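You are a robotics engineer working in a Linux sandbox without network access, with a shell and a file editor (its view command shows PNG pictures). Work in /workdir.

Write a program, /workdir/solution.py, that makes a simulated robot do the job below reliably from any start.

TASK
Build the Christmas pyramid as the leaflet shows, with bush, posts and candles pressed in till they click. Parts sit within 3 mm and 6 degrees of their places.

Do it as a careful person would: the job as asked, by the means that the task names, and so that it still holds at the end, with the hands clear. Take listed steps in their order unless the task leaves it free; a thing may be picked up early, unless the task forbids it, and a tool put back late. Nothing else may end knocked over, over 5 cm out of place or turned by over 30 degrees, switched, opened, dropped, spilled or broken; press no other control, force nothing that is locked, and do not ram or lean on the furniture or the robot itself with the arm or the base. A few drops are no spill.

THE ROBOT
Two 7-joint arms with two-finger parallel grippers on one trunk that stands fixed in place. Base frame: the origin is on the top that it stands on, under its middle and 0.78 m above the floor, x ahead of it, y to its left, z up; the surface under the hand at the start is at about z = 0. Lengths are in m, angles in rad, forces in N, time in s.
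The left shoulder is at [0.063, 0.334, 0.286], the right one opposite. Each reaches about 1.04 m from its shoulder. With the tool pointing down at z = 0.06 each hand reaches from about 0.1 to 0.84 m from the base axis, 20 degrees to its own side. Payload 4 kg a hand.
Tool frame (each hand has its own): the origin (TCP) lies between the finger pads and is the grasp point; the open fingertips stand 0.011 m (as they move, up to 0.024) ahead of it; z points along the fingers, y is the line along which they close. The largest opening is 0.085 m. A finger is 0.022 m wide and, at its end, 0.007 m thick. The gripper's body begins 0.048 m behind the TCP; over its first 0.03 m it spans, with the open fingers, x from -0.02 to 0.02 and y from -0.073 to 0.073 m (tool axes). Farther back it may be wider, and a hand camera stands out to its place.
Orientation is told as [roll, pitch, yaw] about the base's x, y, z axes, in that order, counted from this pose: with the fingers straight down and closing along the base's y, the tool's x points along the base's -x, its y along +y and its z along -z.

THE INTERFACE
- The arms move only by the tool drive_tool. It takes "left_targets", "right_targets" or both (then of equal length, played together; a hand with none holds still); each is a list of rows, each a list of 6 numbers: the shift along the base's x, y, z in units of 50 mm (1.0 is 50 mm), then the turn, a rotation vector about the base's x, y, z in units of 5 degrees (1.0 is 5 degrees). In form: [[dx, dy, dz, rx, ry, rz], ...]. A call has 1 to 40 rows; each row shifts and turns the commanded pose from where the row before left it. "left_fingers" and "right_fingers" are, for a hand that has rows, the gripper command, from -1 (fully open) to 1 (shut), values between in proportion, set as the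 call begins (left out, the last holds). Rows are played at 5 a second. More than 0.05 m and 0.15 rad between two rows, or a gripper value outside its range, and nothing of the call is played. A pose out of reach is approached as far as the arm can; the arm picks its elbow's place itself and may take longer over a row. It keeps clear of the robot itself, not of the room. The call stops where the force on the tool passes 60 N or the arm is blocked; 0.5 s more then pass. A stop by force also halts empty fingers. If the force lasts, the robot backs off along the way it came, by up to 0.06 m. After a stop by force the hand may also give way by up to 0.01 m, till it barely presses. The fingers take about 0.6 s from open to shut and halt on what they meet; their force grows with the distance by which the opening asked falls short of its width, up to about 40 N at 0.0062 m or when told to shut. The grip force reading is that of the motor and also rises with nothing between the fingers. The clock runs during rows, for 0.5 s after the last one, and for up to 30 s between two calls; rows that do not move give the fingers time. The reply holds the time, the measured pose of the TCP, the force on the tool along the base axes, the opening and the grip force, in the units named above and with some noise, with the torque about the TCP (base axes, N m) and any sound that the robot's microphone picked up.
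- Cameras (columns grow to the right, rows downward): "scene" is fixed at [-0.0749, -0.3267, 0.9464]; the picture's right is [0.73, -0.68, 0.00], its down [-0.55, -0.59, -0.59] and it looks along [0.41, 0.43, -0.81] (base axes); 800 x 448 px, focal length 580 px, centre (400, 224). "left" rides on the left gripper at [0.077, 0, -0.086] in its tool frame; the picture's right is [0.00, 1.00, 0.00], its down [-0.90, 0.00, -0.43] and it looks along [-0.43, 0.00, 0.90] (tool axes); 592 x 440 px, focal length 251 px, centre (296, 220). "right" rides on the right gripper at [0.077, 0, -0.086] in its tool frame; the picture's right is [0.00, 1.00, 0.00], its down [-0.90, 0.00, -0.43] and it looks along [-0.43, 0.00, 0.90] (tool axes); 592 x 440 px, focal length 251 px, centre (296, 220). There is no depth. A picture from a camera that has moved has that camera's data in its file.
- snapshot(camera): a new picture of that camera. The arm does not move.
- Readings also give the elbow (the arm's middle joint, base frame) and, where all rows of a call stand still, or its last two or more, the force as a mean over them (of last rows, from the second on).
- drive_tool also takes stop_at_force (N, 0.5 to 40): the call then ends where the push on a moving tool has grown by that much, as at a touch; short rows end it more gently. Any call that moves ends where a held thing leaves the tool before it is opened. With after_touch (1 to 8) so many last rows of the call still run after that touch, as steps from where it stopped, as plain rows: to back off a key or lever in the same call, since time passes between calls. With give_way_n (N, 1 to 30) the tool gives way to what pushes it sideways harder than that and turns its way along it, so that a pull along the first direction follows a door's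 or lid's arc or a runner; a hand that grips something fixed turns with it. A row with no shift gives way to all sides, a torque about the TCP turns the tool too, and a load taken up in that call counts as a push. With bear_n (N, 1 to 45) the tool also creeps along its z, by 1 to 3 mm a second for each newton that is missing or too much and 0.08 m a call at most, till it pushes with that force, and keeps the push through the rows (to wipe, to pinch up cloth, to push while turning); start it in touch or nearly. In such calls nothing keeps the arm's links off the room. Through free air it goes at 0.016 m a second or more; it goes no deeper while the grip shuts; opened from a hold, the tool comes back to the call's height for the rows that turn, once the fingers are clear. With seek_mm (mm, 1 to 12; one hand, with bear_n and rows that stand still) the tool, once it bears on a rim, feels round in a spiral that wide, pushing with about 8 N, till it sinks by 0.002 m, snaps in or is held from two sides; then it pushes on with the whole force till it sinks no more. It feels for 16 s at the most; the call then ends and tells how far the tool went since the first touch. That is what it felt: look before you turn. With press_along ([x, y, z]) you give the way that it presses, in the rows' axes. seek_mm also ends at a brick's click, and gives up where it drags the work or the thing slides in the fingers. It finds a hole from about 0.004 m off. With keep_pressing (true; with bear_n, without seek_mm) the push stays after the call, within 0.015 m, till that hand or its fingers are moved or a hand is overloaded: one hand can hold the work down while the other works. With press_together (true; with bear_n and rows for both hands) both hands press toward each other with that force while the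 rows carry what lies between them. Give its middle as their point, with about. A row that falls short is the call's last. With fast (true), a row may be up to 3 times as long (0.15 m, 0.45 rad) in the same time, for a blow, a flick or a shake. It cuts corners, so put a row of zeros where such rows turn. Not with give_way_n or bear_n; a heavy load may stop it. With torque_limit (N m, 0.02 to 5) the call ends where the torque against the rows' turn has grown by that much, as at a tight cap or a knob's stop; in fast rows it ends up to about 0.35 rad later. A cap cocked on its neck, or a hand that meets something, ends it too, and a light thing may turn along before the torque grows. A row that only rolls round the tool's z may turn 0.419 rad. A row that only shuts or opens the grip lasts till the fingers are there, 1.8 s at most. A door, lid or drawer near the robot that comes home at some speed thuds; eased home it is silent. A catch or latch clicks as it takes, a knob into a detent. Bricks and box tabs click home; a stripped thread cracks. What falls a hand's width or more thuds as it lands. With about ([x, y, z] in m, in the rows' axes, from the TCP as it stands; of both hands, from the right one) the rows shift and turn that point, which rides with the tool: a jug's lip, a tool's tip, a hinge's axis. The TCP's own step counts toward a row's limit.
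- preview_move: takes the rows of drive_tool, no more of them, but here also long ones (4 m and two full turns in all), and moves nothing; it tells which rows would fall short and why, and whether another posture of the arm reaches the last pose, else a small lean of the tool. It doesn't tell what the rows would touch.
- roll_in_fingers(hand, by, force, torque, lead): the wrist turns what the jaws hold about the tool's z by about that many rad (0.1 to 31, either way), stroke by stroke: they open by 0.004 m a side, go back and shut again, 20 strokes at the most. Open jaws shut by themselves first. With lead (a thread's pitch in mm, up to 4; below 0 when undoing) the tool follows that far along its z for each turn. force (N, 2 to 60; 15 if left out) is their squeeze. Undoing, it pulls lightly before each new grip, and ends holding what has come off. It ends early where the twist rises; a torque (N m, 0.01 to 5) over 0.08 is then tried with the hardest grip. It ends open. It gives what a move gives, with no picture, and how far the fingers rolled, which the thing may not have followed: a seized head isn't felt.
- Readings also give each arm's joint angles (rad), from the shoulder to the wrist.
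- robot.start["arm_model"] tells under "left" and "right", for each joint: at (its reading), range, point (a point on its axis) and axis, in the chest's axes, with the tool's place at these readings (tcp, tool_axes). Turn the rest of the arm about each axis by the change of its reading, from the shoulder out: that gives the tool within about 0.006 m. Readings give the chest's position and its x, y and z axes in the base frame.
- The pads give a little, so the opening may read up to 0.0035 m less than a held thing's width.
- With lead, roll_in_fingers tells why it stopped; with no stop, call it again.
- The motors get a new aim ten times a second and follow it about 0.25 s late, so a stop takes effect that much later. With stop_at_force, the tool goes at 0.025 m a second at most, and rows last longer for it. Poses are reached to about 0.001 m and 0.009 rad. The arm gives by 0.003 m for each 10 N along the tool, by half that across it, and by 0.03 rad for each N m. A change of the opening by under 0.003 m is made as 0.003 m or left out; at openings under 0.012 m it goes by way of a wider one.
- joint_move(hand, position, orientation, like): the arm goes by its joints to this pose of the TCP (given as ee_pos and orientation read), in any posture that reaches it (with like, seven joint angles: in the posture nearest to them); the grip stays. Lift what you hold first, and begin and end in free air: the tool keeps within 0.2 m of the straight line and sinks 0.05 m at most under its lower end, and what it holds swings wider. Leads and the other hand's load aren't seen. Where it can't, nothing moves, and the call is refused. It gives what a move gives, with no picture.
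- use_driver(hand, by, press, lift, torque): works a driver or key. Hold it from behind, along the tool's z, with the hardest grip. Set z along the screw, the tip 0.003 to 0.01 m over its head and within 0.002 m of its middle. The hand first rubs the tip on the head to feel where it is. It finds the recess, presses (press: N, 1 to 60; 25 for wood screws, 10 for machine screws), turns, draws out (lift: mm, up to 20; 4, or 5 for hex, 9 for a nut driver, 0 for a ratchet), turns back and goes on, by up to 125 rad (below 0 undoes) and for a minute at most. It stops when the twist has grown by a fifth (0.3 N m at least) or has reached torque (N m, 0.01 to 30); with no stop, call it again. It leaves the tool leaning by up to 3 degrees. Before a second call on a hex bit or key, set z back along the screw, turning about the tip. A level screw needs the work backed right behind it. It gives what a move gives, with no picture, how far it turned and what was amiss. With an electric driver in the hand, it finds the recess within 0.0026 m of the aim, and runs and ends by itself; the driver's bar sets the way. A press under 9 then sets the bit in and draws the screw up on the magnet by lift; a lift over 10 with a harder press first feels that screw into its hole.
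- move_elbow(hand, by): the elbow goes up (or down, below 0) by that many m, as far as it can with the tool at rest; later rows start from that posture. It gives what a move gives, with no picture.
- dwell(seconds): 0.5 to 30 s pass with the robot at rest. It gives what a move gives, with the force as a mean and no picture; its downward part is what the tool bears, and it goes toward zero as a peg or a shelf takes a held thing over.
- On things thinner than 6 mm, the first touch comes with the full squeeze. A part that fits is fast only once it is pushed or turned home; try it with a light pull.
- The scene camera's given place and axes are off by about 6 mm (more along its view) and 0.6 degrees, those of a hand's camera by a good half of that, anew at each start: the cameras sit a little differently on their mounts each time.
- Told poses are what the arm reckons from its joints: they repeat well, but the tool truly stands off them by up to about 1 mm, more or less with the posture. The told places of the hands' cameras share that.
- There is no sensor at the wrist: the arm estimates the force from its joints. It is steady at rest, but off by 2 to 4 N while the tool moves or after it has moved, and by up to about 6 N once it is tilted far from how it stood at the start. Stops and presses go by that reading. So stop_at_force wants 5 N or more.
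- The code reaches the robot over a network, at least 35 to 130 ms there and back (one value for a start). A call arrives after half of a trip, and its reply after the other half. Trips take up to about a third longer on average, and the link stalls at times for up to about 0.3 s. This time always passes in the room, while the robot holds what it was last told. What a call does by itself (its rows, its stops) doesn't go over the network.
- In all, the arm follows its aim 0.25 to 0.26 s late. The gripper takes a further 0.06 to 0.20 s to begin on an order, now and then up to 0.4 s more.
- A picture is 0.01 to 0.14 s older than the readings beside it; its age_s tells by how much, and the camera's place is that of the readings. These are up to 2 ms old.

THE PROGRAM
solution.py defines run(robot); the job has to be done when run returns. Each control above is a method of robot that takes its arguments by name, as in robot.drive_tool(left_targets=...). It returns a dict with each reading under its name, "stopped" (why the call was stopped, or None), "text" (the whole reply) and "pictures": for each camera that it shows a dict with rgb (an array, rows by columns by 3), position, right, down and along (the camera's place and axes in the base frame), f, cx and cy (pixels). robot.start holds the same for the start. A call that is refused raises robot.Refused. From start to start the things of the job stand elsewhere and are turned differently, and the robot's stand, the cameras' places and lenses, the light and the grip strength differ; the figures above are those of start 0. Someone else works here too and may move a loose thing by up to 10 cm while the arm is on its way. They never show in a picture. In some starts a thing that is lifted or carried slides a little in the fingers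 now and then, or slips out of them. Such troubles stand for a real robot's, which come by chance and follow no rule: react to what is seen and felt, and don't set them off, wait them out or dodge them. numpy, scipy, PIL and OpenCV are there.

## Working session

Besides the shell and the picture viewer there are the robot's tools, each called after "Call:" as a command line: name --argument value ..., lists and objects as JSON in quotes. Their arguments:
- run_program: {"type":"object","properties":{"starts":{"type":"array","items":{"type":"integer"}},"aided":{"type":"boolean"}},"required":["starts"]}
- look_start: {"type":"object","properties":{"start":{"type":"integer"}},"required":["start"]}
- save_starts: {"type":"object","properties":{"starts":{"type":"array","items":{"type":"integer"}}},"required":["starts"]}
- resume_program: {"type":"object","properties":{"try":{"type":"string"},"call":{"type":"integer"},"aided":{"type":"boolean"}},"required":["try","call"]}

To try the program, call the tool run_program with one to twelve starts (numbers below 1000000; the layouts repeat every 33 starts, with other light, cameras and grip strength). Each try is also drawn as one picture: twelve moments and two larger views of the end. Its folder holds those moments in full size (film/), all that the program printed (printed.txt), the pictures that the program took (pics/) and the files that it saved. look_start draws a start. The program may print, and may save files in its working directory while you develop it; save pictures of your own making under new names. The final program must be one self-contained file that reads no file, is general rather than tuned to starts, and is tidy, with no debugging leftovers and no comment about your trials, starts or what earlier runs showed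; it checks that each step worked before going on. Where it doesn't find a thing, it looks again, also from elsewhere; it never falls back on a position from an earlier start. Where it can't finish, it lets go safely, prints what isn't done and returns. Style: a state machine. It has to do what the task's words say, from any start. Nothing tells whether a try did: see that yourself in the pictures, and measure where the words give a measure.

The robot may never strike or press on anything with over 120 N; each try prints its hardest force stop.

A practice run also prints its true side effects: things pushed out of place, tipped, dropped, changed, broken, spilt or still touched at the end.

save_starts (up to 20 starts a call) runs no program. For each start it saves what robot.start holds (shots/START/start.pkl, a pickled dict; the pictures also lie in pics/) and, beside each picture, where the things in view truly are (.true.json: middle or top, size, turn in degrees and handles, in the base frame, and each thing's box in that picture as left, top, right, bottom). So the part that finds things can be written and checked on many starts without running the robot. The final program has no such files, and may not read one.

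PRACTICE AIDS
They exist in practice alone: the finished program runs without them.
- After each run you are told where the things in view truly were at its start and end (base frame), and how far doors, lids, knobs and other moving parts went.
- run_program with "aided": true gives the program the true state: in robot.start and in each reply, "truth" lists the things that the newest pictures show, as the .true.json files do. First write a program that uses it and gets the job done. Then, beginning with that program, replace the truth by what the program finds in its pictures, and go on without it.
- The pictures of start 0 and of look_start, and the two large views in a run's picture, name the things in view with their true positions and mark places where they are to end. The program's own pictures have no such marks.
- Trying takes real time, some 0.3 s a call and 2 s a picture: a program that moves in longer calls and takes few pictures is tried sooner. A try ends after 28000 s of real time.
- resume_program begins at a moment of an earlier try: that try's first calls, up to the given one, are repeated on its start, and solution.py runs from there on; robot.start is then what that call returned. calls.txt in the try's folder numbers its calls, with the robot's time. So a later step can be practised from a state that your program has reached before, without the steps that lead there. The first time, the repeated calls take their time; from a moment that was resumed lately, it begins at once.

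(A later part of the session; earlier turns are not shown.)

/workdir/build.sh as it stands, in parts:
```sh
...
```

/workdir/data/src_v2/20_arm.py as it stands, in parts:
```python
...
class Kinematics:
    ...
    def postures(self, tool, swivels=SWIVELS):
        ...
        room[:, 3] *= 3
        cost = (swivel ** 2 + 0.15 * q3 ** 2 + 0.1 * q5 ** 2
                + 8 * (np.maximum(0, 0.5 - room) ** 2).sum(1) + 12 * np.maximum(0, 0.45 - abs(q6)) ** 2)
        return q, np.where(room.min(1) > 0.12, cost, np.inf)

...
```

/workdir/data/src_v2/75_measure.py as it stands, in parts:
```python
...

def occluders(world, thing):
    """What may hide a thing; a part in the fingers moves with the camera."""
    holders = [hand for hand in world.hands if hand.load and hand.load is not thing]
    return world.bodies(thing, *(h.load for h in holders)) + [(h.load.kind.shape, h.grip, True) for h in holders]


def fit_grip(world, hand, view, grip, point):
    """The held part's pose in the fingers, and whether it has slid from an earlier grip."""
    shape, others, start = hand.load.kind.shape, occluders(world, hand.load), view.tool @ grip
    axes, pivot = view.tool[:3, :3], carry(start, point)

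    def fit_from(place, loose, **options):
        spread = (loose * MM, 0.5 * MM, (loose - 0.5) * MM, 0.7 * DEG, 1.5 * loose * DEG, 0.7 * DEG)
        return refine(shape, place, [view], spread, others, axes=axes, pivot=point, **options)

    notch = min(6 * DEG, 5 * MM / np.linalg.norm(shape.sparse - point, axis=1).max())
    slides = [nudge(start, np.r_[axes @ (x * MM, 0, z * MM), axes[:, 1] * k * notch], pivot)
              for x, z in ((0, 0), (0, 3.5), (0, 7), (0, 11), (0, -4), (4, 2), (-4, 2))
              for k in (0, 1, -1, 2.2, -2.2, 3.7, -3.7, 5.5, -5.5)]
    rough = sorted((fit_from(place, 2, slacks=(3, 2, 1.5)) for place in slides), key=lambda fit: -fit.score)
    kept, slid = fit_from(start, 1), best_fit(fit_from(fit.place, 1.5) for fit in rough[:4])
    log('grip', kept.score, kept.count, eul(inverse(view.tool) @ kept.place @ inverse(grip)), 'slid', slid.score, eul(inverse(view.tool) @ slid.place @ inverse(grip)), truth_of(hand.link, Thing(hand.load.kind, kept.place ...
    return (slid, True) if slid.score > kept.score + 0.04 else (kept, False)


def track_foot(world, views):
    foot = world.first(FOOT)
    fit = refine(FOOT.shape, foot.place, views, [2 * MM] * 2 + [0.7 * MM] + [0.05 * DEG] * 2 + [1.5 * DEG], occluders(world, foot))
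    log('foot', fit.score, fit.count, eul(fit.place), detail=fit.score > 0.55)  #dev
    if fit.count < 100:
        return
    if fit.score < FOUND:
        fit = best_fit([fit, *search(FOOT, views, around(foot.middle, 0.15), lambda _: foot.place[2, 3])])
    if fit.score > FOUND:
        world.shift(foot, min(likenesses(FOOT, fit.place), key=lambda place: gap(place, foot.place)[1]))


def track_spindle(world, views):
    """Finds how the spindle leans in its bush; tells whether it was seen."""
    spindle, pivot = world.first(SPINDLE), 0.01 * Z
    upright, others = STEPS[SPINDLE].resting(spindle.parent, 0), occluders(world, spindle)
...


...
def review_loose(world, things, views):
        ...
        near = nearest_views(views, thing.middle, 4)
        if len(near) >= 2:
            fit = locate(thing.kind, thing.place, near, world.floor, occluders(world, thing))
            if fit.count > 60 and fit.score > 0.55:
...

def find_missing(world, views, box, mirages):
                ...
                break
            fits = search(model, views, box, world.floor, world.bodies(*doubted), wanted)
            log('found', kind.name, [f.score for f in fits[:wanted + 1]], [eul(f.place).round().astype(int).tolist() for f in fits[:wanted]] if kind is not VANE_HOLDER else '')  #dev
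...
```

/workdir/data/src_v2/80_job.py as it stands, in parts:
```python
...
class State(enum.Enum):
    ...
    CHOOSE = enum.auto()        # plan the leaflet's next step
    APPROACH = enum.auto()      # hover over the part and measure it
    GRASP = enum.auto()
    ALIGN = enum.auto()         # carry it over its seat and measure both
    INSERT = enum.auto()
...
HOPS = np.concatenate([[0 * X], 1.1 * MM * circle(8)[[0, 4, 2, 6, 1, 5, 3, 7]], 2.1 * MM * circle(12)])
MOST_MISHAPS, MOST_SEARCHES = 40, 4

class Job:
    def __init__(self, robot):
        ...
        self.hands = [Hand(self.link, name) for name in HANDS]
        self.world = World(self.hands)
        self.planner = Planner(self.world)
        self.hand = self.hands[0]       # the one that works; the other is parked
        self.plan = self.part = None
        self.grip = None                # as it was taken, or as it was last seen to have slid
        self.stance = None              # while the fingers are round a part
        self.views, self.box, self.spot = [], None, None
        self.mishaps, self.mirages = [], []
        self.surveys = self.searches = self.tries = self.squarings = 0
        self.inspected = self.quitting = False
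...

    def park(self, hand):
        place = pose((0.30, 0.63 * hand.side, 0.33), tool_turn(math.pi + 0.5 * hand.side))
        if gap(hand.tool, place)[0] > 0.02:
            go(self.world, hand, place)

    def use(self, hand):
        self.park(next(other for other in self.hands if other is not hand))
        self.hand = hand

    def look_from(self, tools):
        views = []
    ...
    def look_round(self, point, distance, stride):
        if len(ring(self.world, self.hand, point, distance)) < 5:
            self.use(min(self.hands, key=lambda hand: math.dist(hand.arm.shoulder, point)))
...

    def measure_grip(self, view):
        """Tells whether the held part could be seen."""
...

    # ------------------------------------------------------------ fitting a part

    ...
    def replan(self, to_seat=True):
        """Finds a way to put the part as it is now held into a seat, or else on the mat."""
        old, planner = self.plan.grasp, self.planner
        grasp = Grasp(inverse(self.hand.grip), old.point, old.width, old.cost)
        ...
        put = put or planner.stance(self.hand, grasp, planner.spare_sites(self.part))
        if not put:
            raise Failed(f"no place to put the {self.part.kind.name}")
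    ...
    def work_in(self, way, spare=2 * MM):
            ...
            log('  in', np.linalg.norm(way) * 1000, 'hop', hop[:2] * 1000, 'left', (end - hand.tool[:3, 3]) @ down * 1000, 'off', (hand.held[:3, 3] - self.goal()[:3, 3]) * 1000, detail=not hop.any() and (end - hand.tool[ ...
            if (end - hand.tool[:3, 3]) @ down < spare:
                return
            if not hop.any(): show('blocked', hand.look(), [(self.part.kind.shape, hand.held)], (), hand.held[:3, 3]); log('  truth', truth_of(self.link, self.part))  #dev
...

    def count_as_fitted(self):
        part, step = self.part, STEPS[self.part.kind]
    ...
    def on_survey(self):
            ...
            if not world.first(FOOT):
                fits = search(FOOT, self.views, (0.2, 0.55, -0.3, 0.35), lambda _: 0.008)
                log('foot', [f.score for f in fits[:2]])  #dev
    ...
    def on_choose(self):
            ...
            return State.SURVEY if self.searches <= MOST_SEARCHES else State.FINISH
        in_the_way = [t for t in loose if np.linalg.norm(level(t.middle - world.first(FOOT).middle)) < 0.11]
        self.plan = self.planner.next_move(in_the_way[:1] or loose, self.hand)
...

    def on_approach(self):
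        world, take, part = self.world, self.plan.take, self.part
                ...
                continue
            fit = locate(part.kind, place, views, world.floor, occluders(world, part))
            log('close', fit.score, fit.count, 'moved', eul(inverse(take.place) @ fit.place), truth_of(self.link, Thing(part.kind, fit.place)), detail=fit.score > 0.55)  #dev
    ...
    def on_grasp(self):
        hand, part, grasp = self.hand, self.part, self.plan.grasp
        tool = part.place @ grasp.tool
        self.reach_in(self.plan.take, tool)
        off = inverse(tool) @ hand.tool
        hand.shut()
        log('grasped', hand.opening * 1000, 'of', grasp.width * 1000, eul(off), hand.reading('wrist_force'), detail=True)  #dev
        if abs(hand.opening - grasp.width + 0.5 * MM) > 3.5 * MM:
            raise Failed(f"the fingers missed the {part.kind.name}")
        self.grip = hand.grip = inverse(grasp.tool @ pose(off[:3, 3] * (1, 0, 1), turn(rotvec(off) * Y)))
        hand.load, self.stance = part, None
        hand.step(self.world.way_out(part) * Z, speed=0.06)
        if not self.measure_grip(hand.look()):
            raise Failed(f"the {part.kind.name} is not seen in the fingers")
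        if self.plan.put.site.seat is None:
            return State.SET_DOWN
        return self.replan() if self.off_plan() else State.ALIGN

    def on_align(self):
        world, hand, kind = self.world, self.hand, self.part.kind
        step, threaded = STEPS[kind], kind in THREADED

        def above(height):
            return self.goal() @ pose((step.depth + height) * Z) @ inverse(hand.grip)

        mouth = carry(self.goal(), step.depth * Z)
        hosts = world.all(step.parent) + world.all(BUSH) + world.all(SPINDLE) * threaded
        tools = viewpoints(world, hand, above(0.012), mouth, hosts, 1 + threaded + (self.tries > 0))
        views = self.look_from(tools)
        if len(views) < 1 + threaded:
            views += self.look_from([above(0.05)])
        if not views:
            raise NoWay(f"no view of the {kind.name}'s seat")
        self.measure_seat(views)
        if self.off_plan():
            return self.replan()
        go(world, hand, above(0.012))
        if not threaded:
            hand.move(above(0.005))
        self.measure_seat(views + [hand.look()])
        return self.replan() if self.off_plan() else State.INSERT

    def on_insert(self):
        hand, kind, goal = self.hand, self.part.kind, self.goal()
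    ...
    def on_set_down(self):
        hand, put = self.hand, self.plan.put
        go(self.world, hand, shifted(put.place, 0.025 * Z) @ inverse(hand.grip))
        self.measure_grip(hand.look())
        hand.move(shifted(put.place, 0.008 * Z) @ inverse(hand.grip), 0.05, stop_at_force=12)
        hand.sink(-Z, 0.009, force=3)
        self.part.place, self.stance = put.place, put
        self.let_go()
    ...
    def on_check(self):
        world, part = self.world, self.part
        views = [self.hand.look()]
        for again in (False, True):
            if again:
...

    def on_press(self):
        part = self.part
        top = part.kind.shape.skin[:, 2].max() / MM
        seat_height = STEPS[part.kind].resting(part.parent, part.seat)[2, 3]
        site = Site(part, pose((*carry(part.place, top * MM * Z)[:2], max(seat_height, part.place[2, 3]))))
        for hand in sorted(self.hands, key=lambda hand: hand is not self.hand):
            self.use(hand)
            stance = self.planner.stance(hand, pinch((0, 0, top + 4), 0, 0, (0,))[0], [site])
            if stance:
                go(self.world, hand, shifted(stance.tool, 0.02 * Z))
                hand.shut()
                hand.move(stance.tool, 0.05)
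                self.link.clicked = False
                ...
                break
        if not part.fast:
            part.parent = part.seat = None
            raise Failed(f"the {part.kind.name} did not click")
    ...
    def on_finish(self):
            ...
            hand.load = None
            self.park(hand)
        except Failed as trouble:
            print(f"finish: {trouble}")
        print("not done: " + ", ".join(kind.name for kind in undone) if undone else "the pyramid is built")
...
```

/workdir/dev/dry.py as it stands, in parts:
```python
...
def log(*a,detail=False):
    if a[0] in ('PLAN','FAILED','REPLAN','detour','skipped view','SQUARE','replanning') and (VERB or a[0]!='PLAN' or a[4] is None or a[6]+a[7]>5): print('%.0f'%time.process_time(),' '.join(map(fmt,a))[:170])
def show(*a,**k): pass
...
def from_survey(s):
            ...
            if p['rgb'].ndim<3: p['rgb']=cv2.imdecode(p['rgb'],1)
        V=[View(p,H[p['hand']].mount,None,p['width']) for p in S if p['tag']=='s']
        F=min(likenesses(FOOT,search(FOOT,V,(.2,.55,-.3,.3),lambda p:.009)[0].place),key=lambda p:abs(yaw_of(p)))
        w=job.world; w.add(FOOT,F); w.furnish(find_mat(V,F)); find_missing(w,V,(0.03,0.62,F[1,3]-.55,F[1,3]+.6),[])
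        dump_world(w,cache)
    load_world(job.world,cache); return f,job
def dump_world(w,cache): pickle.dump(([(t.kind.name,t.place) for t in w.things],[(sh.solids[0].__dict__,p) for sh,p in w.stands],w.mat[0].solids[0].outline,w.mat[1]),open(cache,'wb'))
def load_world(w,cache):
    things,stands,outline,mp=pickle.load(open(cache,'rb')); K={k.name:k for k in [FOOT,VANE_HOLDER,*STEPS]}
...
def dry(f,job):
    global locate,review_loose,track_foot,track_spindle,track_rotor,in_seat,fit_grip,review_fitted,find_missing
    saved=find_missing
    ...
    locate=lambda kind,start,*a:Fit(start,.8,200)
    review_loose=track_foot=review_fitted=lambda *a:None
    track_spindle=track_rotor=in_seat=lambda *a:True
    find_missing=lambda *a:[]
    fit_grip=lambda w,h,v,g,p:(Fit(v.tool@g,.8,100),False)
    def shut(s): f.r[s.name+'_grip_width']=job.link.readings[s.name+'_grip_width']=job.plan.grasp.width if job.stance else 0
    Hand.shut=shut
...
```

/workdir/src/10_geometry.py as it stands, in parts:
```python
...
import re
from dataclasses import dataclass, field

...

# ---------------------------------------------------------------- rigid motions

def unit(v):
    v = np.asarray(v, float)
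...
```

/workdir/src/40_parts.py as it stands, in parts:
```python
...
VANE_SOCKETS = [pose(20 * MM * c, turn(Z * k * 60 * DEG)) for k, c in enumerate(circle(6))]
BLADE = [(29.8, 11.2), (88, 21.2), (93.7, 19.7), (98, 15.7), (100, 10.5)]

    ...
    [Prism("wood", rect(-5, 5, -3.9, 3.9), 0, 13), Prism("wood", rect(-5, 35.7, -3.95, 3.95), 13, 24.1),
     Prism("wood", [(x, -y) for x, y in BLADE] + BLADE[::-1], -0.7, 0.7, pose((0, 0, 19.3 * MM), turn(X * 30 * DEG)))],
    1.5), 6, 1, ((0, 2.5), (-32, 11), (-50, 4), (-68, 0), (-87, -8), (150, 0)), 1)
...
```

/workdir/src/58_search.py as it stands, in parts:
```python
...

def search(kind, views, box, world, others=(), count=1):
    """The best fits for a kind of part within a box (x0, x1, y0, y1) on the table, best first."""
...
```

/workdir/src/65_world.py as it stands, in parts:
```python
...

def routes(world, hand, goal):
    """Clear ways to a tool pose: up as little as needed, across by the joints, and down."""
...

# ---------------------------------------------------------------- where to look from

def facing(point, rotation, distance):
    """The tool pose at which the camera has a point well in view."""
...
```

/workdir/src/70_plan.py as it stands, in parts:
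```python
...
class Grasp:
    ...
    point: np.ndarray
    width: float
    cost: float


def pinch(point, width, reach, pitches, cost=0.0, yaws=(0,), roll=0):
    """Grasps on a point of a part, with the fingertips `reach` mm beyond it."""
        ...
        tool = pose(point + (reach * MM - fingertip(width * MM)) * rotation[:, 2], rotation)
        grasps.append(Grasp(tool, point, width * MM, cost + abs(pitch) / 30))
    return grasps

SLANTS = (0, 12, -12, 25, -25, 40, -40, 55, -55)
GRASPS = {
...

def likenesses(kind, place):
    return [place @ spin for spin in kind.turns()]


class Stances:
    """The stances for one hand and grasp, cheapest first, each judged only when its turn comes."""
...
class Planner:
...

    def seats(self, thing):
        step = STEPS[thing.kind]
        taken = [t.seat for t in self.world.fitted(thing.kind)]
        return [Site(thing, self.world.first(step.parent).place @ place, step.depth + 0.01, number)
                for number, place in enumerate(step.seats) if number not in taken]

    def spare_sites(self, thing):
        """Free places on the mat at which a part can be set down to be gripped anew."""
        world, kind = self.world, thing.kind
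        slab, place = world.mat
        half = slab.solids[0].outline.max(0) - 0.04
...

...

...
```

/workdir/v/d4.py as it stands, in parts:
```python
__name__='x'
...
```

```bash
cd /workdir; cat > dev/sub.py <<'E'
def sub(f,a,b,n=1):
    p='/workdir/src/'+f; s=open(p).read(); assert s.count(a)>=1,(f,a); assert n==0 or s.count(a)==n,(f,a,s.count(a)); open(p,'w').write(s.replace(a,b))
def cut(f,a,b,new):
    "replace from the start of a up to (not including) b"
    p='/workdir/src/'+f; s=open(p).read(); i=s.index(a); j=len(s) if b is None else s.index(b,i); open(p,'w').write(s[:i]+new+s[j:])
E
python3 - <<'E'
exec(open('/workdir/dev/sub.py').read())
# ---------------- plan
sub('70_plan.py','''    width: float
    cost: float

''','''    width: float
    cost: float
    firm: bool = True   # good enough to fit the part with, not only to move it

''')
sub('70_plan.py','yaws=(0,), roll=0):','yaws=(0,), roll=0, firm=True):')
sub('70_plan.py','cost + abs(pitch) / 30))','cost + abs(pitch) / 30, firm))')
cut('70_plan.py','SLANTS = (','\n\n# ------','''def pokes(thing, point, pitches):
    """Ways to set the shut fingertips on a point in the room, as grasps on a thing."""
    grasps = []
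    for yaw, pitch in itertools.product(steps(8, 1) * 2 * math.pi if thing.kind.folds else (0,), pitches):
        rotation = tool_turn(yaw, pitch * DEG)
        lowest = np.array([-11 * MM * np.sign(pitch), 0, fingertip(0)])
        grasps.append(Grasp(inverse(thing.place) @ pose(point - rotation @ lowest, rotation), point, 0.0, abs(pitch) / 15))
    return grasps


def blade_edges(vane):
    """The lower and the higher edge of a vane's blade, near its end."""
    return sorted(carry(vane.place @ BLADE_FRAME, MM * np.array([(80, 20, 0), (80, -20, 0)])), key=lambda point: point[2])


def lies_on_edge(vane):
    low, high = blade_edges(vane)
    return lean_of(vane.place) > 35 * DEG and high[2] - low[2] > 6 * MM


SLANTS = (0, 12, -12, 25, -25, 40, -40, 55, -55)
STEEP = (48, -48, 55, -55, 62, -62)     # for raising a part that lies
GRASPS = {
    BUSH: pinch((0, 0, 17), 19.8, 6, (0,)) + pinch((0, 0, 19), 19.8, 3, SLANTS[1:5], 0.5)
    + pinch((0, 0, 12.5), 19.8, 0.5, STEEP, firm=False),
    SPINDLE: pinch((0, 0, 120), 7.6, 15, SLANTS) + pinch((0, 0, 75), 7.6, -1.5, STEEP, 1.0),
    TURNTABLE: pinch((0, 0, 21), 20, 4, (50, 58, -42), yaws=(0, 60))
    + pinch((0, 0, 20), 20, 9, (0,), yaws=(0, 30, 60, 90)),
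    SPRUCE: pinch((0, 0, 26), 22.4, 7, SLANTS) + pinch((0, 0, 26), 22.4, 2.5, STEEP, 1.0),
    POST: pinch((0, 0, 100), 16, 15, (0,)) + pinch((0, 0, 105), 16, 8, SLANTS[1:], 0.5)
    + pinch((0, 0, 100), 16, 0, STEEP, 1.0),
    BEAM: pinch((0, 0, 7), 26, 4, (0,)) + pinch((0, 0, 7), 26, 1.5, (0, 12, -12), 0.5)
    + pinch((30, 0, 7), 26, 4, (0,), 0.8, (0, 180)) + pinch((0, 0, 9), 26, 1.5, SLANTS[3:7], 0.5),
    CANDLE: pinch((0, 0, 45), 13.6, 15, (0,)) + pinch((0, 0, 48), 13.6, 6, SLANTS[1:], 0.7)
    + pinch((0, 0, 42), 13.6, -1.5, STEEP, 1.0),
    HUB: pinch((0, 0, 28), 17.2, 7, (0,), yaws=(0, 30)) + pinch((0, 0, 30), 17.2, 4, SLANTS[1:5], 0.7),
    VANE: pinch((14, 0, 18.5), 7.9, 4, SLANTS[:5], 0, (0, 180)) + pinch((14, 0, 18.5), 7.9, 1.5, SLANTS[:7], 0.5, (0, 180))
    + pinch((35, 0, 19.3), 28, 4, SLANTS[:7], 1.0, (0, 180), 30, firm=False),
}
''')
sub('40_parts.py','''BLADE = [''','''BLADE_FRAME = pose((0, 0, 19.3 * MM), turn(X * 30 * DEG))
BLADE = [''')
sub('40_parts.py',"-0.7, 0.7, pose((0, 0, 19.3 * MM), turn(X * 30 * DEG)))],","-0.7, 0.7, BLADE_FRAME)],")
cut('70_plan.py','    def seats(self','    def spare_sites','''    def seats(self, thing):
        """The free seats for a part; those that keep a rotor balanced cost less."""
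        step = STEPS[thing.kind]
        taken = [t.seat for t in self.world.fitted(thing.kind)]
        sites = [Site(thing, self.world.first(step.parent).place @ place, step.depth + 0.01, number)
                 for number, place in enumerate(step.seats) if number not in taken]
        for site in sites if step.parent is HUB else ():
            site.cost = 0.7 * np.linalg.norm(sum(step.seats[number][:3, 0] for number in [site.seat, *taken]))
        return sites

''')
cut('70_plan.py','    def move(self','        while True:','''    def move(self, takes, puts, active, limit=12.0, grasps=None):
        """The cheapest plan that takes a part from one of some sites to one of some others."""
        grasps = grasps or [grasp for grasp in GRASPS[takes[0].thing.kind] if grasp.firm or puts[0].seat is None]
        ways = [(grasp.cost + 0.7 * (hand is not active), *(Stances(self, hand, grasp, sites) for sites in (takes, puts)))
                for grasp in grasps for hand in self.world.hands]
''')
sub('70_plan.py','''    def stance(self, hand''','''    def poke(self, thing, point, pitches, active):
        """A plan that brings shut fingertips to a point over a thing."""
        sites = [Site(thing, thing.place)]
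        return self.move(sites, sites, active, 20.0, pokes(thing, point, pitches))

    def stance(self, hand''')
# ---------------- measure
cut('75_measure.py','def occluders(','def track_spindle','''def occluders(world, thing):
    """What stands about and may hide a thing."""
    return world.bodies(thing, *(hand.load for hand in world.hands))


def fit_grip(world, hand, views, point):
    """Fits the held part's pose. One camera sees too little of a slide between the pads; with two it is sought."""
    shape, others, start, axes = hand.load.kind.shape, occluders(world, hand.load), hand.held, hand.tool[:3, :3]

    def fit_from(place, loose, **options):
        spread = (loose * MM, 0.7 * MM, loose * MM, 1 * DEG, 1.5 * loose * DEG, 1 * DEG)
        return refine(shape, place, views, spread, others, axes=axes, pivot=point, **options)

    if len(views) < 2:
        return fit_from(start, 0.7)
    notch = min(6 * DEG, 5 * MM / np.linalg.norm(shape.sparse - point, axis=1).max())
    slides = [nudge(start, np.r_[axes @ (x * MM, 0, z * MM), axes[:, 1] * k * notch], carry(start, point))
              for x, z in ((0, 0), (0, 4), (0, 8), (0, 12), (0, -4), (4, 2), (-4, 2))
              for k in (0, 1, -1, 2.2, -2.2, 3.7, -3.7, 5.5, -5.5)]
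    rough = sorted((fit_from(place, 2, slacks=(3, 2, 1.5)) for place in slides), key=lambda fit: -fit.score)
    kept, slid = fit_from(start, 2), best_fit(fit_from(fit.place, 2) for fit in rough[:4])
    log('grip', kept.score, kept.count, eul(inverse(hand.tool) @ kept.place @ inverse(hand.grip)), 'slid', slid.score, eul(inverse(hand.tool) @ slid.place @ inverse(hand.grip)), 'was', truth_of(hand.link, Thing(hand.load.kind, start)), 'now', truth_of(hand.link, Thing(hand.load.kind, kept.place))[1:2], detail=slid.score < kept.score + 0.05 and gap(kept.place, start)[0] < 0.002)  #dev
    return slid if slid.score > kept.score + 0.05 else kept


def track_foot(world, views):
    """Finds the foot anew, even where it has been moved; tells whether it is where the views would show it."""
    foot = world.first(FOOT)
    spread = [2 * MM] * 2 + [0.7 * MM] + [0.05 * DEG] * 2 + [1.5 * DEG]
    fit = refine(FOOT.shape, foot.place, views, spread, occluders(world, foot))
    log('foot', fit.score, fit.count, eul(fit.place), detail=fit.score > 0.55)  #dev
    if fit.count < 100:
        return True
    if fit.score < FOUND:
        fit = best_fit([fit, *search(FOOT, views, around(foot.middle, 0.15), world)])
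    if fit.score > FOUND:
        world.shift(foot, min(likenesses(FOOT, fit.place), key=lambda place: gap(place, foot.place)[1]))
    return fit.score > FOUND


def register(world, view):
    """Corrects a view's place so that it agrees with the other camera on where the foot is."""
    foot = world.first(FOOT)
    fit = refine(FOOT.shape, foot.place, [view], [2 * MM] * 3 + [0.05 * DEG] * 3, occluders(world, foot))
    log('register', fit.score, fit.count, eul(inverse(foot.place) @ fit.place), detail=fit.score > 0.5 and fit.count > 100)  #dev
    if fit.score > FOUND:
        view.told = foot.place @ inverse(fit.place) @ view.told


''')
sub('75_measure.py','near, world.floor,','near, world,')
sub('75_measure.py','box, world.floor,','box, world,')
sub('75_measure.py','''        if len(near) >= 2:
            fit = locate''','''        if len(near) >= 2:
            fit = locate''')
# ---------------- job
J='80_job.py'
sub(J,'''    APPROACH = enum''','''    FLATTEN = enum.auto()       # lay a vane that lies on its blade's edge flat
    APPROACH = enum''')
sub(J,'and measure both','and measure both, with the other hand looking on')
sub(J,"MOST_MISHAPS, MOST_SEARCHES = 40, 4","HOVER = 0.02    # the height over its seat's mouth at which a part is measured\nMOST_MISHAPS, MOST_SEARCHES, MOST_FLATTENINGS = 40, 4, 12")
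sub(J,'''        self.world = World(self.hands)
''','''        self.hands[0].other, self.hands[1].other = self.hands[::-1]
        self.world = World(self.hands)
''')
sub(J,'''        self.hand = self.hands[0]       # the one that works; the other is parked''','''        self.hand = self.hands[0]       # the one that works; the other is parked or looks on
        self.watched = False''')
sub(J,'''        self.grip = None                # as it was taken, or as it was last seen to have slid
''','')
sub(J,'self.tries = self.squarings = 0','self.tries = self.squarings = self.flattenings = 0')
cut(J,'    def park(self','    def look_from','''    def park(self, hand):
        self.watched = False
        if gap(hand.tool, hand.parking)[0] > 0.02:
            go(self.world, hand, hand.parking)

    def use(self, hand):
        self.park(hand.other)
        self.hand = hand

''')
sub(J,'''        if len(ring(self.world, self.hand, point, distance)) < 5:''','''        self.use(self.hand)
        if len(ring(self.world, self.hand, point, distance)) < 5:''')
cut(J,'    def measure_grip(self','    # ------------------------------------------------------------ fitting','''    def call_onlooker(self):
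        """Brings the other hand to where it sees the held part from the side."""
        seated = self.goal() @ inverse(self.hand.grip)
        for tool in side_views(self.world, self.hand, [seated, shifted(seated, BACK * self.plan.put.away)])[:4]:
            try:
                travel(self.world, self.hand.other, tool)
            except NoWay as trouble:
                log('no side view', trouble)  #dev
                continue
            self.watched = True
            log('onlooker', tooleul(tool), detail=True)  #dev
            return

    def side_view(self):
        """The onlooker's picture, in a list that is empty if there is no onlooker."""
        views = [self.hand.other.look()] if self.watched else []
        for view in views:
            register(self.world, view)
        return views

    def track_host(self, views):
        """Measures the spindle or the rotor that the held part is to go on."""
        world, kind = self.world, self.part.kind
        host = SPINDLE if kind in THREADED else STEPS[kind].parent
        if host is SPINDLE:
            return track_spindle(world, views)
        return host is FOOT or track_rotor(world, world.first(host), views)

''')
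cut(J,'        old, planner = self.plan.grasp','        if not put:','''        self.use(self.hand)
        planner, grasp = self.planner, replace(self.plan.grasp, tool=inverse(self.hand.grip))
        choices = [planner.spare_sites, planner.seats][:1 + grasp.firm][::-1 if to_seat else 1]
        put = next(filter(None, (planner.stance(self.hand, grasp, sites(self.part)) for sites in choices)), None)
''')
sub('10_geometry.py','dataclass, field','dataclass, field, replace')
sub(J,'''            if (end - hand.tool[:3, 3]) @ down < spare:
                return''','''            if (end - hand.tool[:3, 3]) @ down < spare or self.link.clicked:
                return''')
sub(J,'''    def count_as_fitted(self):''','''    def poise(self):
        """Brings the shut fingertips to where the plan has them."""
        take = self.plan.take
        self.use(self.plan.hand)
        go(self.world, self.hand, shifted(take.tool, BACK * take.away))
        self.hand.shut()
        self.hand.move(take.tool, 0.05, stop_at_force=12)

    def count_as_fitted(self):''')
sub(J,'(0.2, 0.55, -0.3, 0.35), lambda _: 0.008)','(0.2, 0.55, -0.3, 0.35), world)')
sub(J,'''        in_the_way = [''','''        for vane in filter(lies_on_edge, loose if kind is VANE and self.flattenings < MOST_FLATTENINGS else ()):
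            self.part, self.plan = vane, self.planner.poke(vane, blade_edges(vane)[1] + 8 * MM * Z, (0, 20, 35), self.hand)
            if self.plan:
                return State.FLATTEN
        in_the_way = [''')
sub(J,'''    def on_approach(self):''','''    def on_flatten(self):
        self.flattenings += 1
        self.poise()
        hand, (low, high) = self.hand, blade_edges(self.part)
        width, outward = math.dist(low, high), unit(level(high - low))
        angles = np.linspace(math.asin((high - low)[2] / width), 3.5 * MM / width, 14)
        arc = [low + width * (math.cos(angle) * outward + math.sin(angle) * Z) - 2 * MM * outward for angle in angles]
        log('FLATTEN', hand.name, tooleul(hand.tool), eul(self.part.place), truth_of(self.link, self.part))  #dev
        self.spot = self.part.middle
        self.world.remove(self.part)
        hand.follow([shifted(hand.tool, point - self.plan.grasp.point) for point in arc])
        hand.step(BACK * Z)
        return State.SEARCH

    def on_approach(self):''')
sub(J,'views, world.floor, occluders','views, world, occluders')
cut(J,'        tool = part.place @ grasp.tool\n        self.reach_in','    def on_insert','''        tool = part.place @ grasp.tool
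        lack = 1 * MM - self.world.height(jaws_shape(half_mm(grasp.width)), tool)
        self.reach_in(self.plan.take, shifted(tool, max(0.0, lack) * Z))
        off = inverse(tool) @ hand.tool
        hand.shut()
        log('grasped', hand.opening * 1000, 'of', grasp.width * 1000, eul(off), hand.reading('wrist_force'), detail=True)  #dev
        if abs(hand.opening - grasp.width + 0.5 * MM) > 3.5 * MM:
            raise Failed(f"the fingers missed the {part.kind.name}")
        hand.grip = inverse(grasp.tool @ pose(off[:3, 3] * (1, 0, 1), turn(rotvec(off) * Y)))
        hand.load, self.stance = part, None
        hand.step(self.world.way_out(part) * Z, speed=0.06)
        return State.SET_DOWN if self.plan.put.site.seat is None else State.ALIGN

    def on_align(self):
        world, hand, kind = self.world, self.hand, self.part.kind
        step = STEPS[kind]

        def above(height):
            return self.goal() @ pose((step.depth + height) * Z) @ inverse(hand.grip)

        hosts = world.all(step.parent) + world.all(BUSH) + world.all(SPINDLE) * (kind in THREADED)
        tools = viewpoints(world, hand, above(HOVER), carry(self.goal(), step.depth * Z), hosts, 1 + (self.tries > 0))
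        views = self.look_from(tools) or self.look_from([above(HOVER + 0.04)])
        if views and not track_foot(world, views):
            views += self.look_from(ring(world, hand, world.first(FOOT).middle, 0.4)[::3])
            track_foot(world, views)
        if self.off_plan():
            return self.replan()
        go(world, hand, above(HOVER))
        views.append(hand.look())
        if not track_foot(world, views):
            raise Failed("the foot is not seen")
        if self.off_plan():
            return self.replan()
        self.call_onlooker()
        side = self.side_view()
        if not self.track_host(views + side):
            raise Failed(f"the {kind.name}'s seat is not seen")
        fit = fit_grip(world, hand, views[-1:] + side, self.plan.grasp.point)
        for v in views[-1:] + side: show('grip', v, [(kind.shape, fit.place)], occluders(world, self.part))  #dev
        if not side: log('UNWATCHED', fit.score)  #dev
        if fit.score < 0.35:
            raise Failed(f"the {kind.name} is not seen in the fingers")
        hand.grip = inverse(hand.tool) @ fit.place
        self.part.place = fit.place
        return self.replan() if self.off_plan() else State.INSERT

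''')
cut(J,'        go(self.world, hand, shifted(put.place, 0.025','        self.part.place, self.stance = put.place','''        go(self.world, hand, shifted(put.place, 0.025 * Z) @ inverse(hand.grip))
        hand.move(shifted(put.place, 0.015 * Z) @ inverse(hand.grip), 0.05, stop_at_force=12)
        hand.sink(-Z, 0.016, force=3)
''')
sub(J,'''        views = [self.hand.look()]
        for again''','''        views = [self.hand.look(), *self.side_view()]
        for again''')
cut(J,'    def on_press(self):','        if not part.fast:\n            part.parent','''    def on_press(self):
        part = self.part
        top = carry(part.place, part.kind.shape.skin[:, 2].max() * Z)
        self.plan = self.planner.poke(part, top + 6 * MM * Z, (0,), self.hand)
        if self.plan:
            self.poise()
            self.link.clicked = False
            self.hand.sink(-Z, 0.034, force=46)
            log('  top press', self.link.clicked, (self.hand.tool[:3, 3] - self.plan.take.tool[:3, 3]) * 1000)  #dev
            part.fast = self.link.clicked
            self.hand.move(shifted(self.plan.take.tool, 0.03 * Z))
''')
sub(J,'''            self.park(hand)
        except''','''            self.park(hand)
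            self.park(hand.other)
        except''')
# dry harness
s=open('/workdir/dev/dry.py').read()
s=s.replace("fit_grip=lambda w,h,v,g,p:(Fit(v.tool@g,.8,100),False)","fit_grip=lambda w,h,v,p:Fit(h.held,.8,100)").replace("review_loose=track_foot=review_fitted=lambda *a:None","review_loose=register=review_fitted=lambda *a:None").replace("track_spindle=track_rotor","track_foot=track_spindle=track_rotor").replace("global locate,","global register,locate,")
s=s.replace("V=[View(p,H[p['hand']].mount,None,p['width'])","V=[View(p,H[p['hand']].mount,p['width'])").replace("(.2,.55,-.3,.3),lambda p:.009)","(.2,.55,-.3,.3),job.world)").replace("'detour',","'detour','FLATTEN','UNWATCHED','no side view',")
s=s.replace("    find_missing=lambda *a:[]\n","""    def find_missing(w,*a):
        if w.missing(VANE):
            p=job.part.place; m=carry(p,VANE.shape.middle); w.add(VANE,laid(VANE.shape,rest_turn(math.atan2(p[1,0],p[0,0])+.1,-32,11),np.r_[m[:2],w.floor(m,VANE)]))
            t=w.things[-1]; t.place=shifted(t.place,-w.height(*t.body)*Z)
        return []
""").replace("    load_world(job.world,cache); return f,job","""    load_world(job.world,cache)
    for t in job.world.things: t.place=shifted(t.place,max(0,-job.world.height(*t.body))*Z)
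    return f,job""")
s=s.replace("job.plan.grasp.width if job.stance else 0","job.plan.grasp.width if job.stance else 0")
open('/workdir/dev/dry.py','w').write(s)
E
./build.sh dev; (timeout 500 python3 dev/dry.py 5 > v/o5.txt 2>&1 &  timeout 500 python3 dev/dry.py 11 > v/o11.txt 2>&1; wait); tail -n 30 v/o5.txt v/o11.txt
```

```text
2397 solution.py
==> v/o5.txt <==
no way to take a spruce to its place
no way to take a spruce to its place
no way to take a spruce to its place
no way to take a spruce to its place
no way to take a spruce to its place
not done: spruce, post, post, beam, candle, candle, candle, candle, hub, vane, vane, vane, vane, vane, vane
sim 315 cpu 28 calls 154

==> v/o11.txt <==
45 skipped view the left hand has no clear way
45 detour the left hand has no clear way
approach: the left hand has no clear way
45 FAILED APPROACH the left hand has no clear way
53 detour the left hand has no clear way
54 skipped view the left hand has no clear way
54 detour the left hand has no clear way
approach: the left hand has no clear way
54 FAILED APPROACH the left hand has no clear way
62 detour the left hand has no clear way
62 skipped view the left hand has no clear way
62 detour the left hand has no clear way
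approach: the left hand has no clear way
62 FAILED APPROACH the left hand has no clear way
71 detour the left hand has no clear way
71 skipped view the left hand has no clear way
71 detour the left hand has no clear way
approach: the left hand has no clear way
71 FAILED APPROACH the left hand has no clear way
79 detour the left hand has no clear way
79 skipped view the left hand has no clear way
79 detour the left hand has no clear way
approach: the left hand has no clear way
79 FAILED APPROACH the left hand has no clear way
90 no side view the right hand has no clear way
98 FLATTEN left (452 366 68 0 0 68) [381.2 395.7 5.1 -84.9 -9.1 -28.3] 
109 PLAN vane left seat None cost 1.70 0.75 grasp (48 -7 32 -37 -34 -157) take (208 449 26 4 -50 -64) 44 put (466 296 33 3 -51 -115) 44
111 no side view the right hand has no clear way
the pyramid is built
sim 901 cpu 111 calls 500
```

```bash
cd /workdir; head -22 v/o11.txt; cat > v/d5.py <<'E'
__name__='x'
exec(open('/workdir/dev/dry.py').read())
import collections
def why(w,hand,g,t,place):
    tool=place@g.tool
    if tool[2,2]>-.35: return 'slant'
    if w.height(jaws_shape(half_mm(g.width)),tool)<.0012: return 'tips%.0f'%(w.height(jaws_shape(half_mm(g.width)),tool)*1000)
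    sh=hand_shape(half_mm(g.width+.006))
    if min(w.height(hand_shape(half_mm(g.width)),tool),w.height(sh,tool))<.0012: return 'table'
    if hand.arm.best(tool)[1]>8: return 'ik'
    if w.robot_room(sh,tool,hand.other.parked_links)<.004: return 'robot'
    if w.zone_room(carry(tool,sh.sparse)).min()<.0015: return 'zone'
    for o in w.things:
        if o is not t and nearness(sh,tool,[o.body])<.0015: return o.kind.name
    return 'ok'
f,job=from_survey(5); w=job.world
for t in w.all(SPRUCE):
    if lean_of(t.place)>6*DEG:
        print(eul(t.place),lean_of(t.place)/DEG,w.height(*t.body))
        for g in GRASPS[SPRUCE][7:]:
            print(tooleul(g.tool),[dict(collections.Counter(x for p in likenesses(t.kind,t.place) if (x:=why(w,h,g,t,p)) not in('slant',))) for h in job.hands[1:]])
E
python3 v/d5.py
```

```text
8 no side view the left hand has no clear way
19 detour the left hand has no clear way
19 skipped view the left hand has no clear way
37 detour the left hand has no clear way
37 skipped view the left hand has no clear way
37 detour the left hand has no clear way
approach: the left hand has no clear way
37 FAILED APPROACH the left hand has no clear way
45 detour the left hand has no clear way
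45 skipped view the left hand has no clear way
45 detour the left hand has no clear way
approach: the left hand has no clear way
45 FAILED APPROACH the left hand has no clear way
53 detour the left hand has no clear way
54 skipped view the left hand has no clear way
54 detour the left hand has no clear way
approach: the left hand has no clear way
54 FAILED APPROACH the left hand has no clear way
62 detour the left hand has no clear way
62 skipped view the left hand has no clear way
62 detour the left hand has no clear way
approach: the left hand has no clear way
[ 525.67 -192.59   15.08  139.34   80.64  138.68] 97.08828433275217 0.0008215335243598985
[14, 0, 36, 0, 55, 0] [{'tips-13': 1, 'tips-10': 1, 'tips-7': 2, 'tips-3': 2, 'tips-9': 1, 'tips-11': 1}]
[-14, 0, 36, 0, -55, 0] [{'tips-3': 2, 'tips-7': 2, 'tips-9': 1, 'tips-11': 1, 'tips-13': 1, 'tips-10': 1}]
[16, 0, 40, 0, 48, 0] [{'tips-16': 1, 'tips-8': 1, 'tips-5': 1, 'tips-1': 1, 'tips-0': 1, 'tips-4': 1, 'tips-7': 1, 'tips-12': 1}]
[-16, 0, 40, 0, -48, 0] [{'tips-0': 1, 'tips-4': 1, 'tips-7': 1, 'tips-12': 1, 'tips-16': 1, 'tips-8': 1, 'tips-5': 1, 'tips-1': 1}]
[18, 0, 38, 0, 55, 0] [{'tips-11': 1, 'tips-7': 2, 'tips-4': 1, 'tips-0': 1, 'tips1': 1, 'tips-3': 1, 'tips-9': 1}]
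[-18, 0, 38, 0, -55, 0] [{'tips1': 1, 'tips-3': 1, 'tips-7': 2, 'tips-9': 1, 'tips-11': 1, 'tips-4': 1, 'tips-0': 1}]
[19, 0, 36, 0, 62, 0] [{'tips-8': 2, 'tips-6': 2, 'tips-3': 2, 'tips1': 1, 'ok': 1}]
[-19, 0, 36, 0, -62, 0] [{'ok': 1, 'tips-3': 2, 'tips-6': 2, 'tips-8': 2, 'tips1': 1}]
```

```bash
cd /workdir; python3 - <<'E'
exec(open('/workdir/dev/sub.py').read())
sub('70_plan.py','''def likenesses(kind, place):
    return''','''def likenesses(kind, place):
    """The poses that look like this one; of a round part that lies, the first has a level y axis."""
    if not kind.folds and place[2, 2] < 0.9:
        place = place @ pose(rotation=turn(Z * math.atan2(place[2, 1], place[2, 0])))
    return''')
E
./build.sh dev; cat > v/d6.py <<'E'
__name__='x'
exec(open('/workdir/dev/dry.py').read())
_go=go
class Done(BaseException): pass
N=[0]
def travel(world,hand,goal,_t=travel):
    try: _t(world,hand,goal)
    except NoWay:
        print('NOWAY',hand.name,hand.load and hand.load.kind.name,tooleul(hand.tool),hand.joints,'->',tooleul(goal),hand.arm.best(goal)[0],'other',tooleul(hand.other.tool))
        for tool,like in ((hand.tool,hand.joints),(goal,hand.arm.best(goal)[0])):
            print('  ',[(r,hand.arm.nearest(shifted(tool,r*Z),like) is not None,round(1000*world.room(hand,shifted(tool,r*Z)))) for r in (0,.03,.06,.1,.15,.21,.28)])
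        N[0]+=1
        if N[0]>int(sys.argv[2]): raise Done()
        raise
try: dry(*from_survey(int(sys.argv[1])))
except Done: pass
E
(timeout 500 python3 dev/dry.py 5 > v/o5.txt 2>&1 & python3 v/d6.py 11 7 | cut -c1-330; wait); cat v/o5.txt
```

```text
2400 solution.py
NOWAY left None [300, 630, 330, 0, 0, -151] [-0.9   0.18 -0.    1.58 -0.    1.38  0.4 ] -> [205, -92, 137, 65, 0, -79] [1.84 0.92 0.   1.69 0.97 1.41 2.05] other [360, -29, 91, 0, 0, 165]
   [(0, True, 25), (0.03, True, 25), (0.06, True, 25), (0.1, True, 25), (0.15, True, 25), (0.21, False, 25), (0.28, False, 25)]
   [(0, True, 25), (0.03, True, 25), (0.06, True, 25), (0.1, True, 25), (0.15, True, 25), (0.21, True, 25), (0.28, True, -5)]
7 no side view the left hand has no clear way
NOWAY left None [367, -16, 138, 0, 50, 60] [ 0.32  0.72  0.    1.85 -1.    1.1   2.51] -> [458, -302, 119, 0, -25, 14] [ 1.18  1.28 -0.    0.31  0.43  1.5   1.69] other [300, -630, 330, 0, 0, 151]
   [(0, True, 15), (0.03, True, 15), (0.06, True, 15), (0.1, True, 16), (0.15, True, 25), (0.21, True, 25), (0.28, True, 25)]
   [(0, True, 22), (0.03, False, 25), (0.06, False, 25), (0.1, False, 25), (0.15, False, 25), (0.21, False, 25), (0.28, False, 25)]
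18 detour the left hand has no clear way
NOWAY left None [420, 200, 380, 0, 0, 180] [ 0.35  0.16  0.    1.44 -0.    1.53 -0.35] -> [458, -302, 119, 0, -25, 14] [ 1.18  1.28 -0.    0.31  0.43  1.5   1.69] other [300, -630, 330, 0, 0, 151]
   [(0, True, 25), (0.03, True, 25), (0.06, True, 25), (0.1, True, 25), (0.15, False, 25), (0.21, False, 25), (0.28, False, 25)]
   [(0, True, 22), (0.03, False, 25), (0.06, False, 25), (0.1, False, 25), (0.15, False, 25), (0.21, False, 25), (0.28, False, 25)]
18 skipped view the left hand has no clear way
NOWAY left None [379, -67, 151, 0, -25, 105] [ 0.98  0.93 -0.    0.99  0.14  1.64  0.31] -> [446, -105, 120, 0, 12, 60] [ 0.74  0.78  0.    1.34 -0.24  1.    1.49] other [300, -630, 330, 0, 0, 151]
   [(0, True, 14), (0.03, True, 15), (0.06, True, 15), (0.1, True, 20), (0.15, False, 25), (0.21, False, 25), (0.28, False, 25)]
   [(0, True, 15), (0.03, True, 17), (0.06, True, 21), (0.1, True, 25), (0.15, True, 25), (0.21, True, 25), (0.28, True, 25)]
34 detour the left hand has no clear way
NOWAY left None [379, -67, 221, 0, -25, 105] [0.98 0.87 0.   0.87 0.14 1.81 0.34] -> [420, 200, 380, 0, 0, 180] [ 0.35  0.16  0.    1.44 -0.    1.53 -0.35] other [300, -630, 330, 0, 0, 151]
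   [(0, True, 16), (0.03, True, 20), (0.06, False, 25), (0.1, False, 25), (0.15, False, 25), (0.21, False, 25), (0.28, False, 25)]
   [(0, True, 25), (0.03, True, 25), (0.06, True, 25), (0.1, True, 25), (0.15, False, 25), (0.21, False, 25), (0.28, False, 25)]
34 skipped view the left hand has no clear way
NOWAY left None [379, -67, 221, 0, -25, 105] [0.98 0.87 0.   0.87 0.14 1.81 0.34] -> [382, -168, 100, 0, 12, 60] [ 0.9   0.81  0.    1.34 -0.25  0.93  1.34] other [300, -630, 330, 0, 0, 151]
   [(0, True, 16), (0.03, True, 20), (0.06, False, 25), (0.1, False, 25), (0.15, False, 25), (0.21, False, 25), (0.28, False, 25)]
   [(0, True, 17), (0.03, True, 25), (0.06, True, 25), (0.1, True, 25), (0.15, True, 25), (0.21, True, 25), (0.28, True, 25)]
34 detour the left hand has no clear way
NOWAY left None [379, -67, 221, 0, -25, 105] [0.98 0.87 0.   0.87 0.14 1.81 0.34] -> [420, 200, 380, 0, 0, 180] [ 0.35  0.16  0.    1.44 -0.    1.53 -0.35] other [300, -630, 330, 0, 0, 151]
   [(0, True, 16), (0.03, True, 20), (0.06, False, 25), (0.1, False, 25), (0.15, False, 25), (0.21, False, 25), (0.28, False, 25)]
   [(0, True, 25), (0.03, True, 25), (0.06, True, 25), (0.1, True, 25), (0.15, False, 25), (0.21, False, 25), (0.28, False, 25)]
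approach: the left hand has no clear way
34 FAILED APPROACH the left hand has no clear way
NOWAY left None [379, -67, 221, 0, -25, 105] [0.98 0.87 0.   0.87 0.14 1.81 0.34] -> [444, -104, 120, 0, 12, 90] [ 0.77  0.72 -0.    1.47 -0.21  0.82  0.94] other [300, -630, 330, 0, 0, 151]
   [(0, True, 16), (0.03, True, 20), (0.06, False, 25), (0.1, False, 25), (0.15, False, 25), (0.21, False, 25), (0.28, False, 25)]
   [(0, True, 25), (0.03, True, 25), (0.06, True, 25), (0.1, True, 25), (0.15, True, 25), (0.21, True, 25), (0.28, True, 25)]
no way to take a spruce to its place
no way to take a spruce to its place
no way to take a spruce to its place
no way to take a spruce to its place
no way to take a spruce to its place
not done: spruce, post, post, beam, candle, candle, candle, candle, hub, vane, vane, vane, vane, vane, vane
sim 315 cpu 26 calls 154
```

```bash
cd /workdir; python3 - <<'E'
exec(open('/workdir/dev/sub.py').read())
cut('65_world.py','def routes(','\n\n# ---------------------------------------------------------------- where to look','''def clearings(world, hand, tool, like, margin):
    """Ways from a pose to where the hand has room to swing: upward, and inward where the arm cannot rise."""
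    inward, corners, slope = unit(level(hand.arm.shoulder - tool[:3, 3])), [tool], None
    for rise in (0, 0.03, 0.03, 0.04, 0.05, 0.06, 0.07):
        for share in (0, 1, 2.5):
            raised = shifted(corners[-1], rise * (Z + share * inward))
            joints = hand.arm.nearest(raised, like)
            if joints is not None and (not rise or world.passable(hand, corners[-1], raised, 1 * MM)):
                break
        else:
            return
        if rise:
            corners, slope = (corners[:-1] if share == slope else corners) + [raised], share
        if world.room(hand, raised) > margin:
            yield corners, joints


def routes(world, hand, start, joints, goal, margin):
    """Clear ways between two tool poses: up as little as needed, across by the joints, and down."""
    pairs = itertools.product(clearings(world, hand, start, joints, margin),
                              clearings(world, hand, goal, hand.arm.best(goal)[0], margin))
    for (up, first), (down, last) in sorted(pairs, key=lambda pair: sum(way[-1][2, 3] for way, _ in pair)):
        first = first if len(up) > 1 else joints
        way = max(abs(last - first).max(), 4 * gap(up[-1], down[-1])[0])
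        path = [first + share * (last - first) for share in steps(way, 4 * margin)]
        tools = [hand.arm.forward(posture)[2] for posture in path]
        if (min(tool[2, 3] for tool in tools) > min(up[-1][2, 3], down[-1][2, 3]) - 0.035
                and all(world.room(hand, tool) > margin for tool in tools[::3] + tools[1::3] + tools[2::3])
                and all(world.forearm_room(hand, posture) > 0.01 for posture in path)):
            yield up[1:], down[::-1], last


def travel(world, hand, goal, margin=0.02):
    """Takes a hand to a tool pose by the first route that the robot accepts."""
    for _ in range(2):
        for up, down, joints in itertools.islice(routes(world, hand, hand.tool, hand.joints, goal, margin), 4):
            for tool in up:
                hand.move(tool)
            try:
                hand.move_joints(down[0], joints)
            except NoWay:
                if up or hand.link.readings.get("stopped"):
                    break
                continue
            for tool in down[1:]:
                hand.move(tool)
            return
        else:
            break
    raise NoWay(f"the {hand.name} hand has no clear way")


def go(world, hand, goal):
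    """Moves a hand straight to a pose close by; else it travels there, if need be by way of open air."""
    distance, angle = gap(hand.tool, goal)
    joints = hand.arm.nearest(goal, hand.joints)
    if distance < 0.2 and angle < 0.3 and joints is not None and world.passable(hand, hand.tool, goal, 4 * MM):
        hand.move(goal)
        return
    vias = [pose((x, y * hand.side, 0.38), tool_turn(math.pi + yaw * hand.side))
            for yaw in (0, -1.3, 1.3) for x, y in ((0.42, 0.2), (0.36, 0.48))]
    for margin, via in itertools.product((0.02, 0.011), [None, *vias]):
        try:
            if via is not None:
                if not any(routes(world, hand, via, hand.arm.best(via)[0], goal, margin)):
                    continue
                log('detour', margin, tooleul(via))  #dev
                travel(world, hand, via, margin)
            travel(world, hand, goal, margin)
            return
        except NoWay:
            continue
    raise NoWay(f"the {hand.name} hand has no clear way")
''')
sub('20_arm.py','''0.1 * q5 ** 2
''','''0.1 * q5 ** 2 + 6 * np.maximum(0, 1 - q4) ** 2
''')
E
./build.sh dev; (timeout 500 python3 dev/dry.py 11 > v/o11.txt 2>&1 & python3 v/d5.py; wait); cat v/o11.txt
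```

```text
2413 solution.py
[ 525.67 -192.59   15.08  139.34   80.64  138.68] 97.08828433275217 0.0008215335243598985
[14, 0, 36, 0, 55, 0] [{'tips-1': 1, 'tips-5': 2, 'tips-8': 2, 'tips-10': 2}]
[-14, 0, 36, 0, -55, 0] [{'tips-10': 2, 'tips-8': 2, 'tips-5': 2, 'tips-1': 1}]
[16, 0, 40, 0, 48, 0] [{'ik': 1, 'tips-3': 2, 'tips-6': 2, 'tips-8': 2}]
[-16, 0, 40, 0, -48, 0] [{'tips-8': 2, 'tips-6': 2, 'tips-3': 2, 'ik': 1}]
[18, 0, 38, 0, 55, 0] [{'ik': 1, 'tips-2': 2, 'tips-5': 2, 'tips-8': 2}]
[-18, 0, 38, 0, -55, 0] [{'tips-8': 2, 'tips-5': 2, 'tips-2': 2, 'ik': 1}]
[19, 0, 36, 0, 62, 0] [{'ok': 1, 'tips-1': 2, 'tips-5': 2, 'tips-7': 2, 'tips-16': 2}]
[-19, 0, 36, 0, -62, 0] [{'tips-16': 2, 'tips-7': 2, 'tips-5': 2, 'tips-1': 2, 'ok': 1}]
6 no side view the left hand has no clear way
34 no side view the right hand has no clear way
41 FLATTEN left (452 366 68 0 0 113) [381.2 395.7 5.1 -84.9 -9.1 -28.3] 
52 PLAN vane left seat None cost 1.70 0.75 grasp (48 -7 32 -37 -34 -157) take (208 449 26 4 -50 -64) 44 put (466 296 33 3 -51 -115) 44
53 no side view the right hand has no clear way
the pyramid is built
sim 887 cpu 53 calls 495
```

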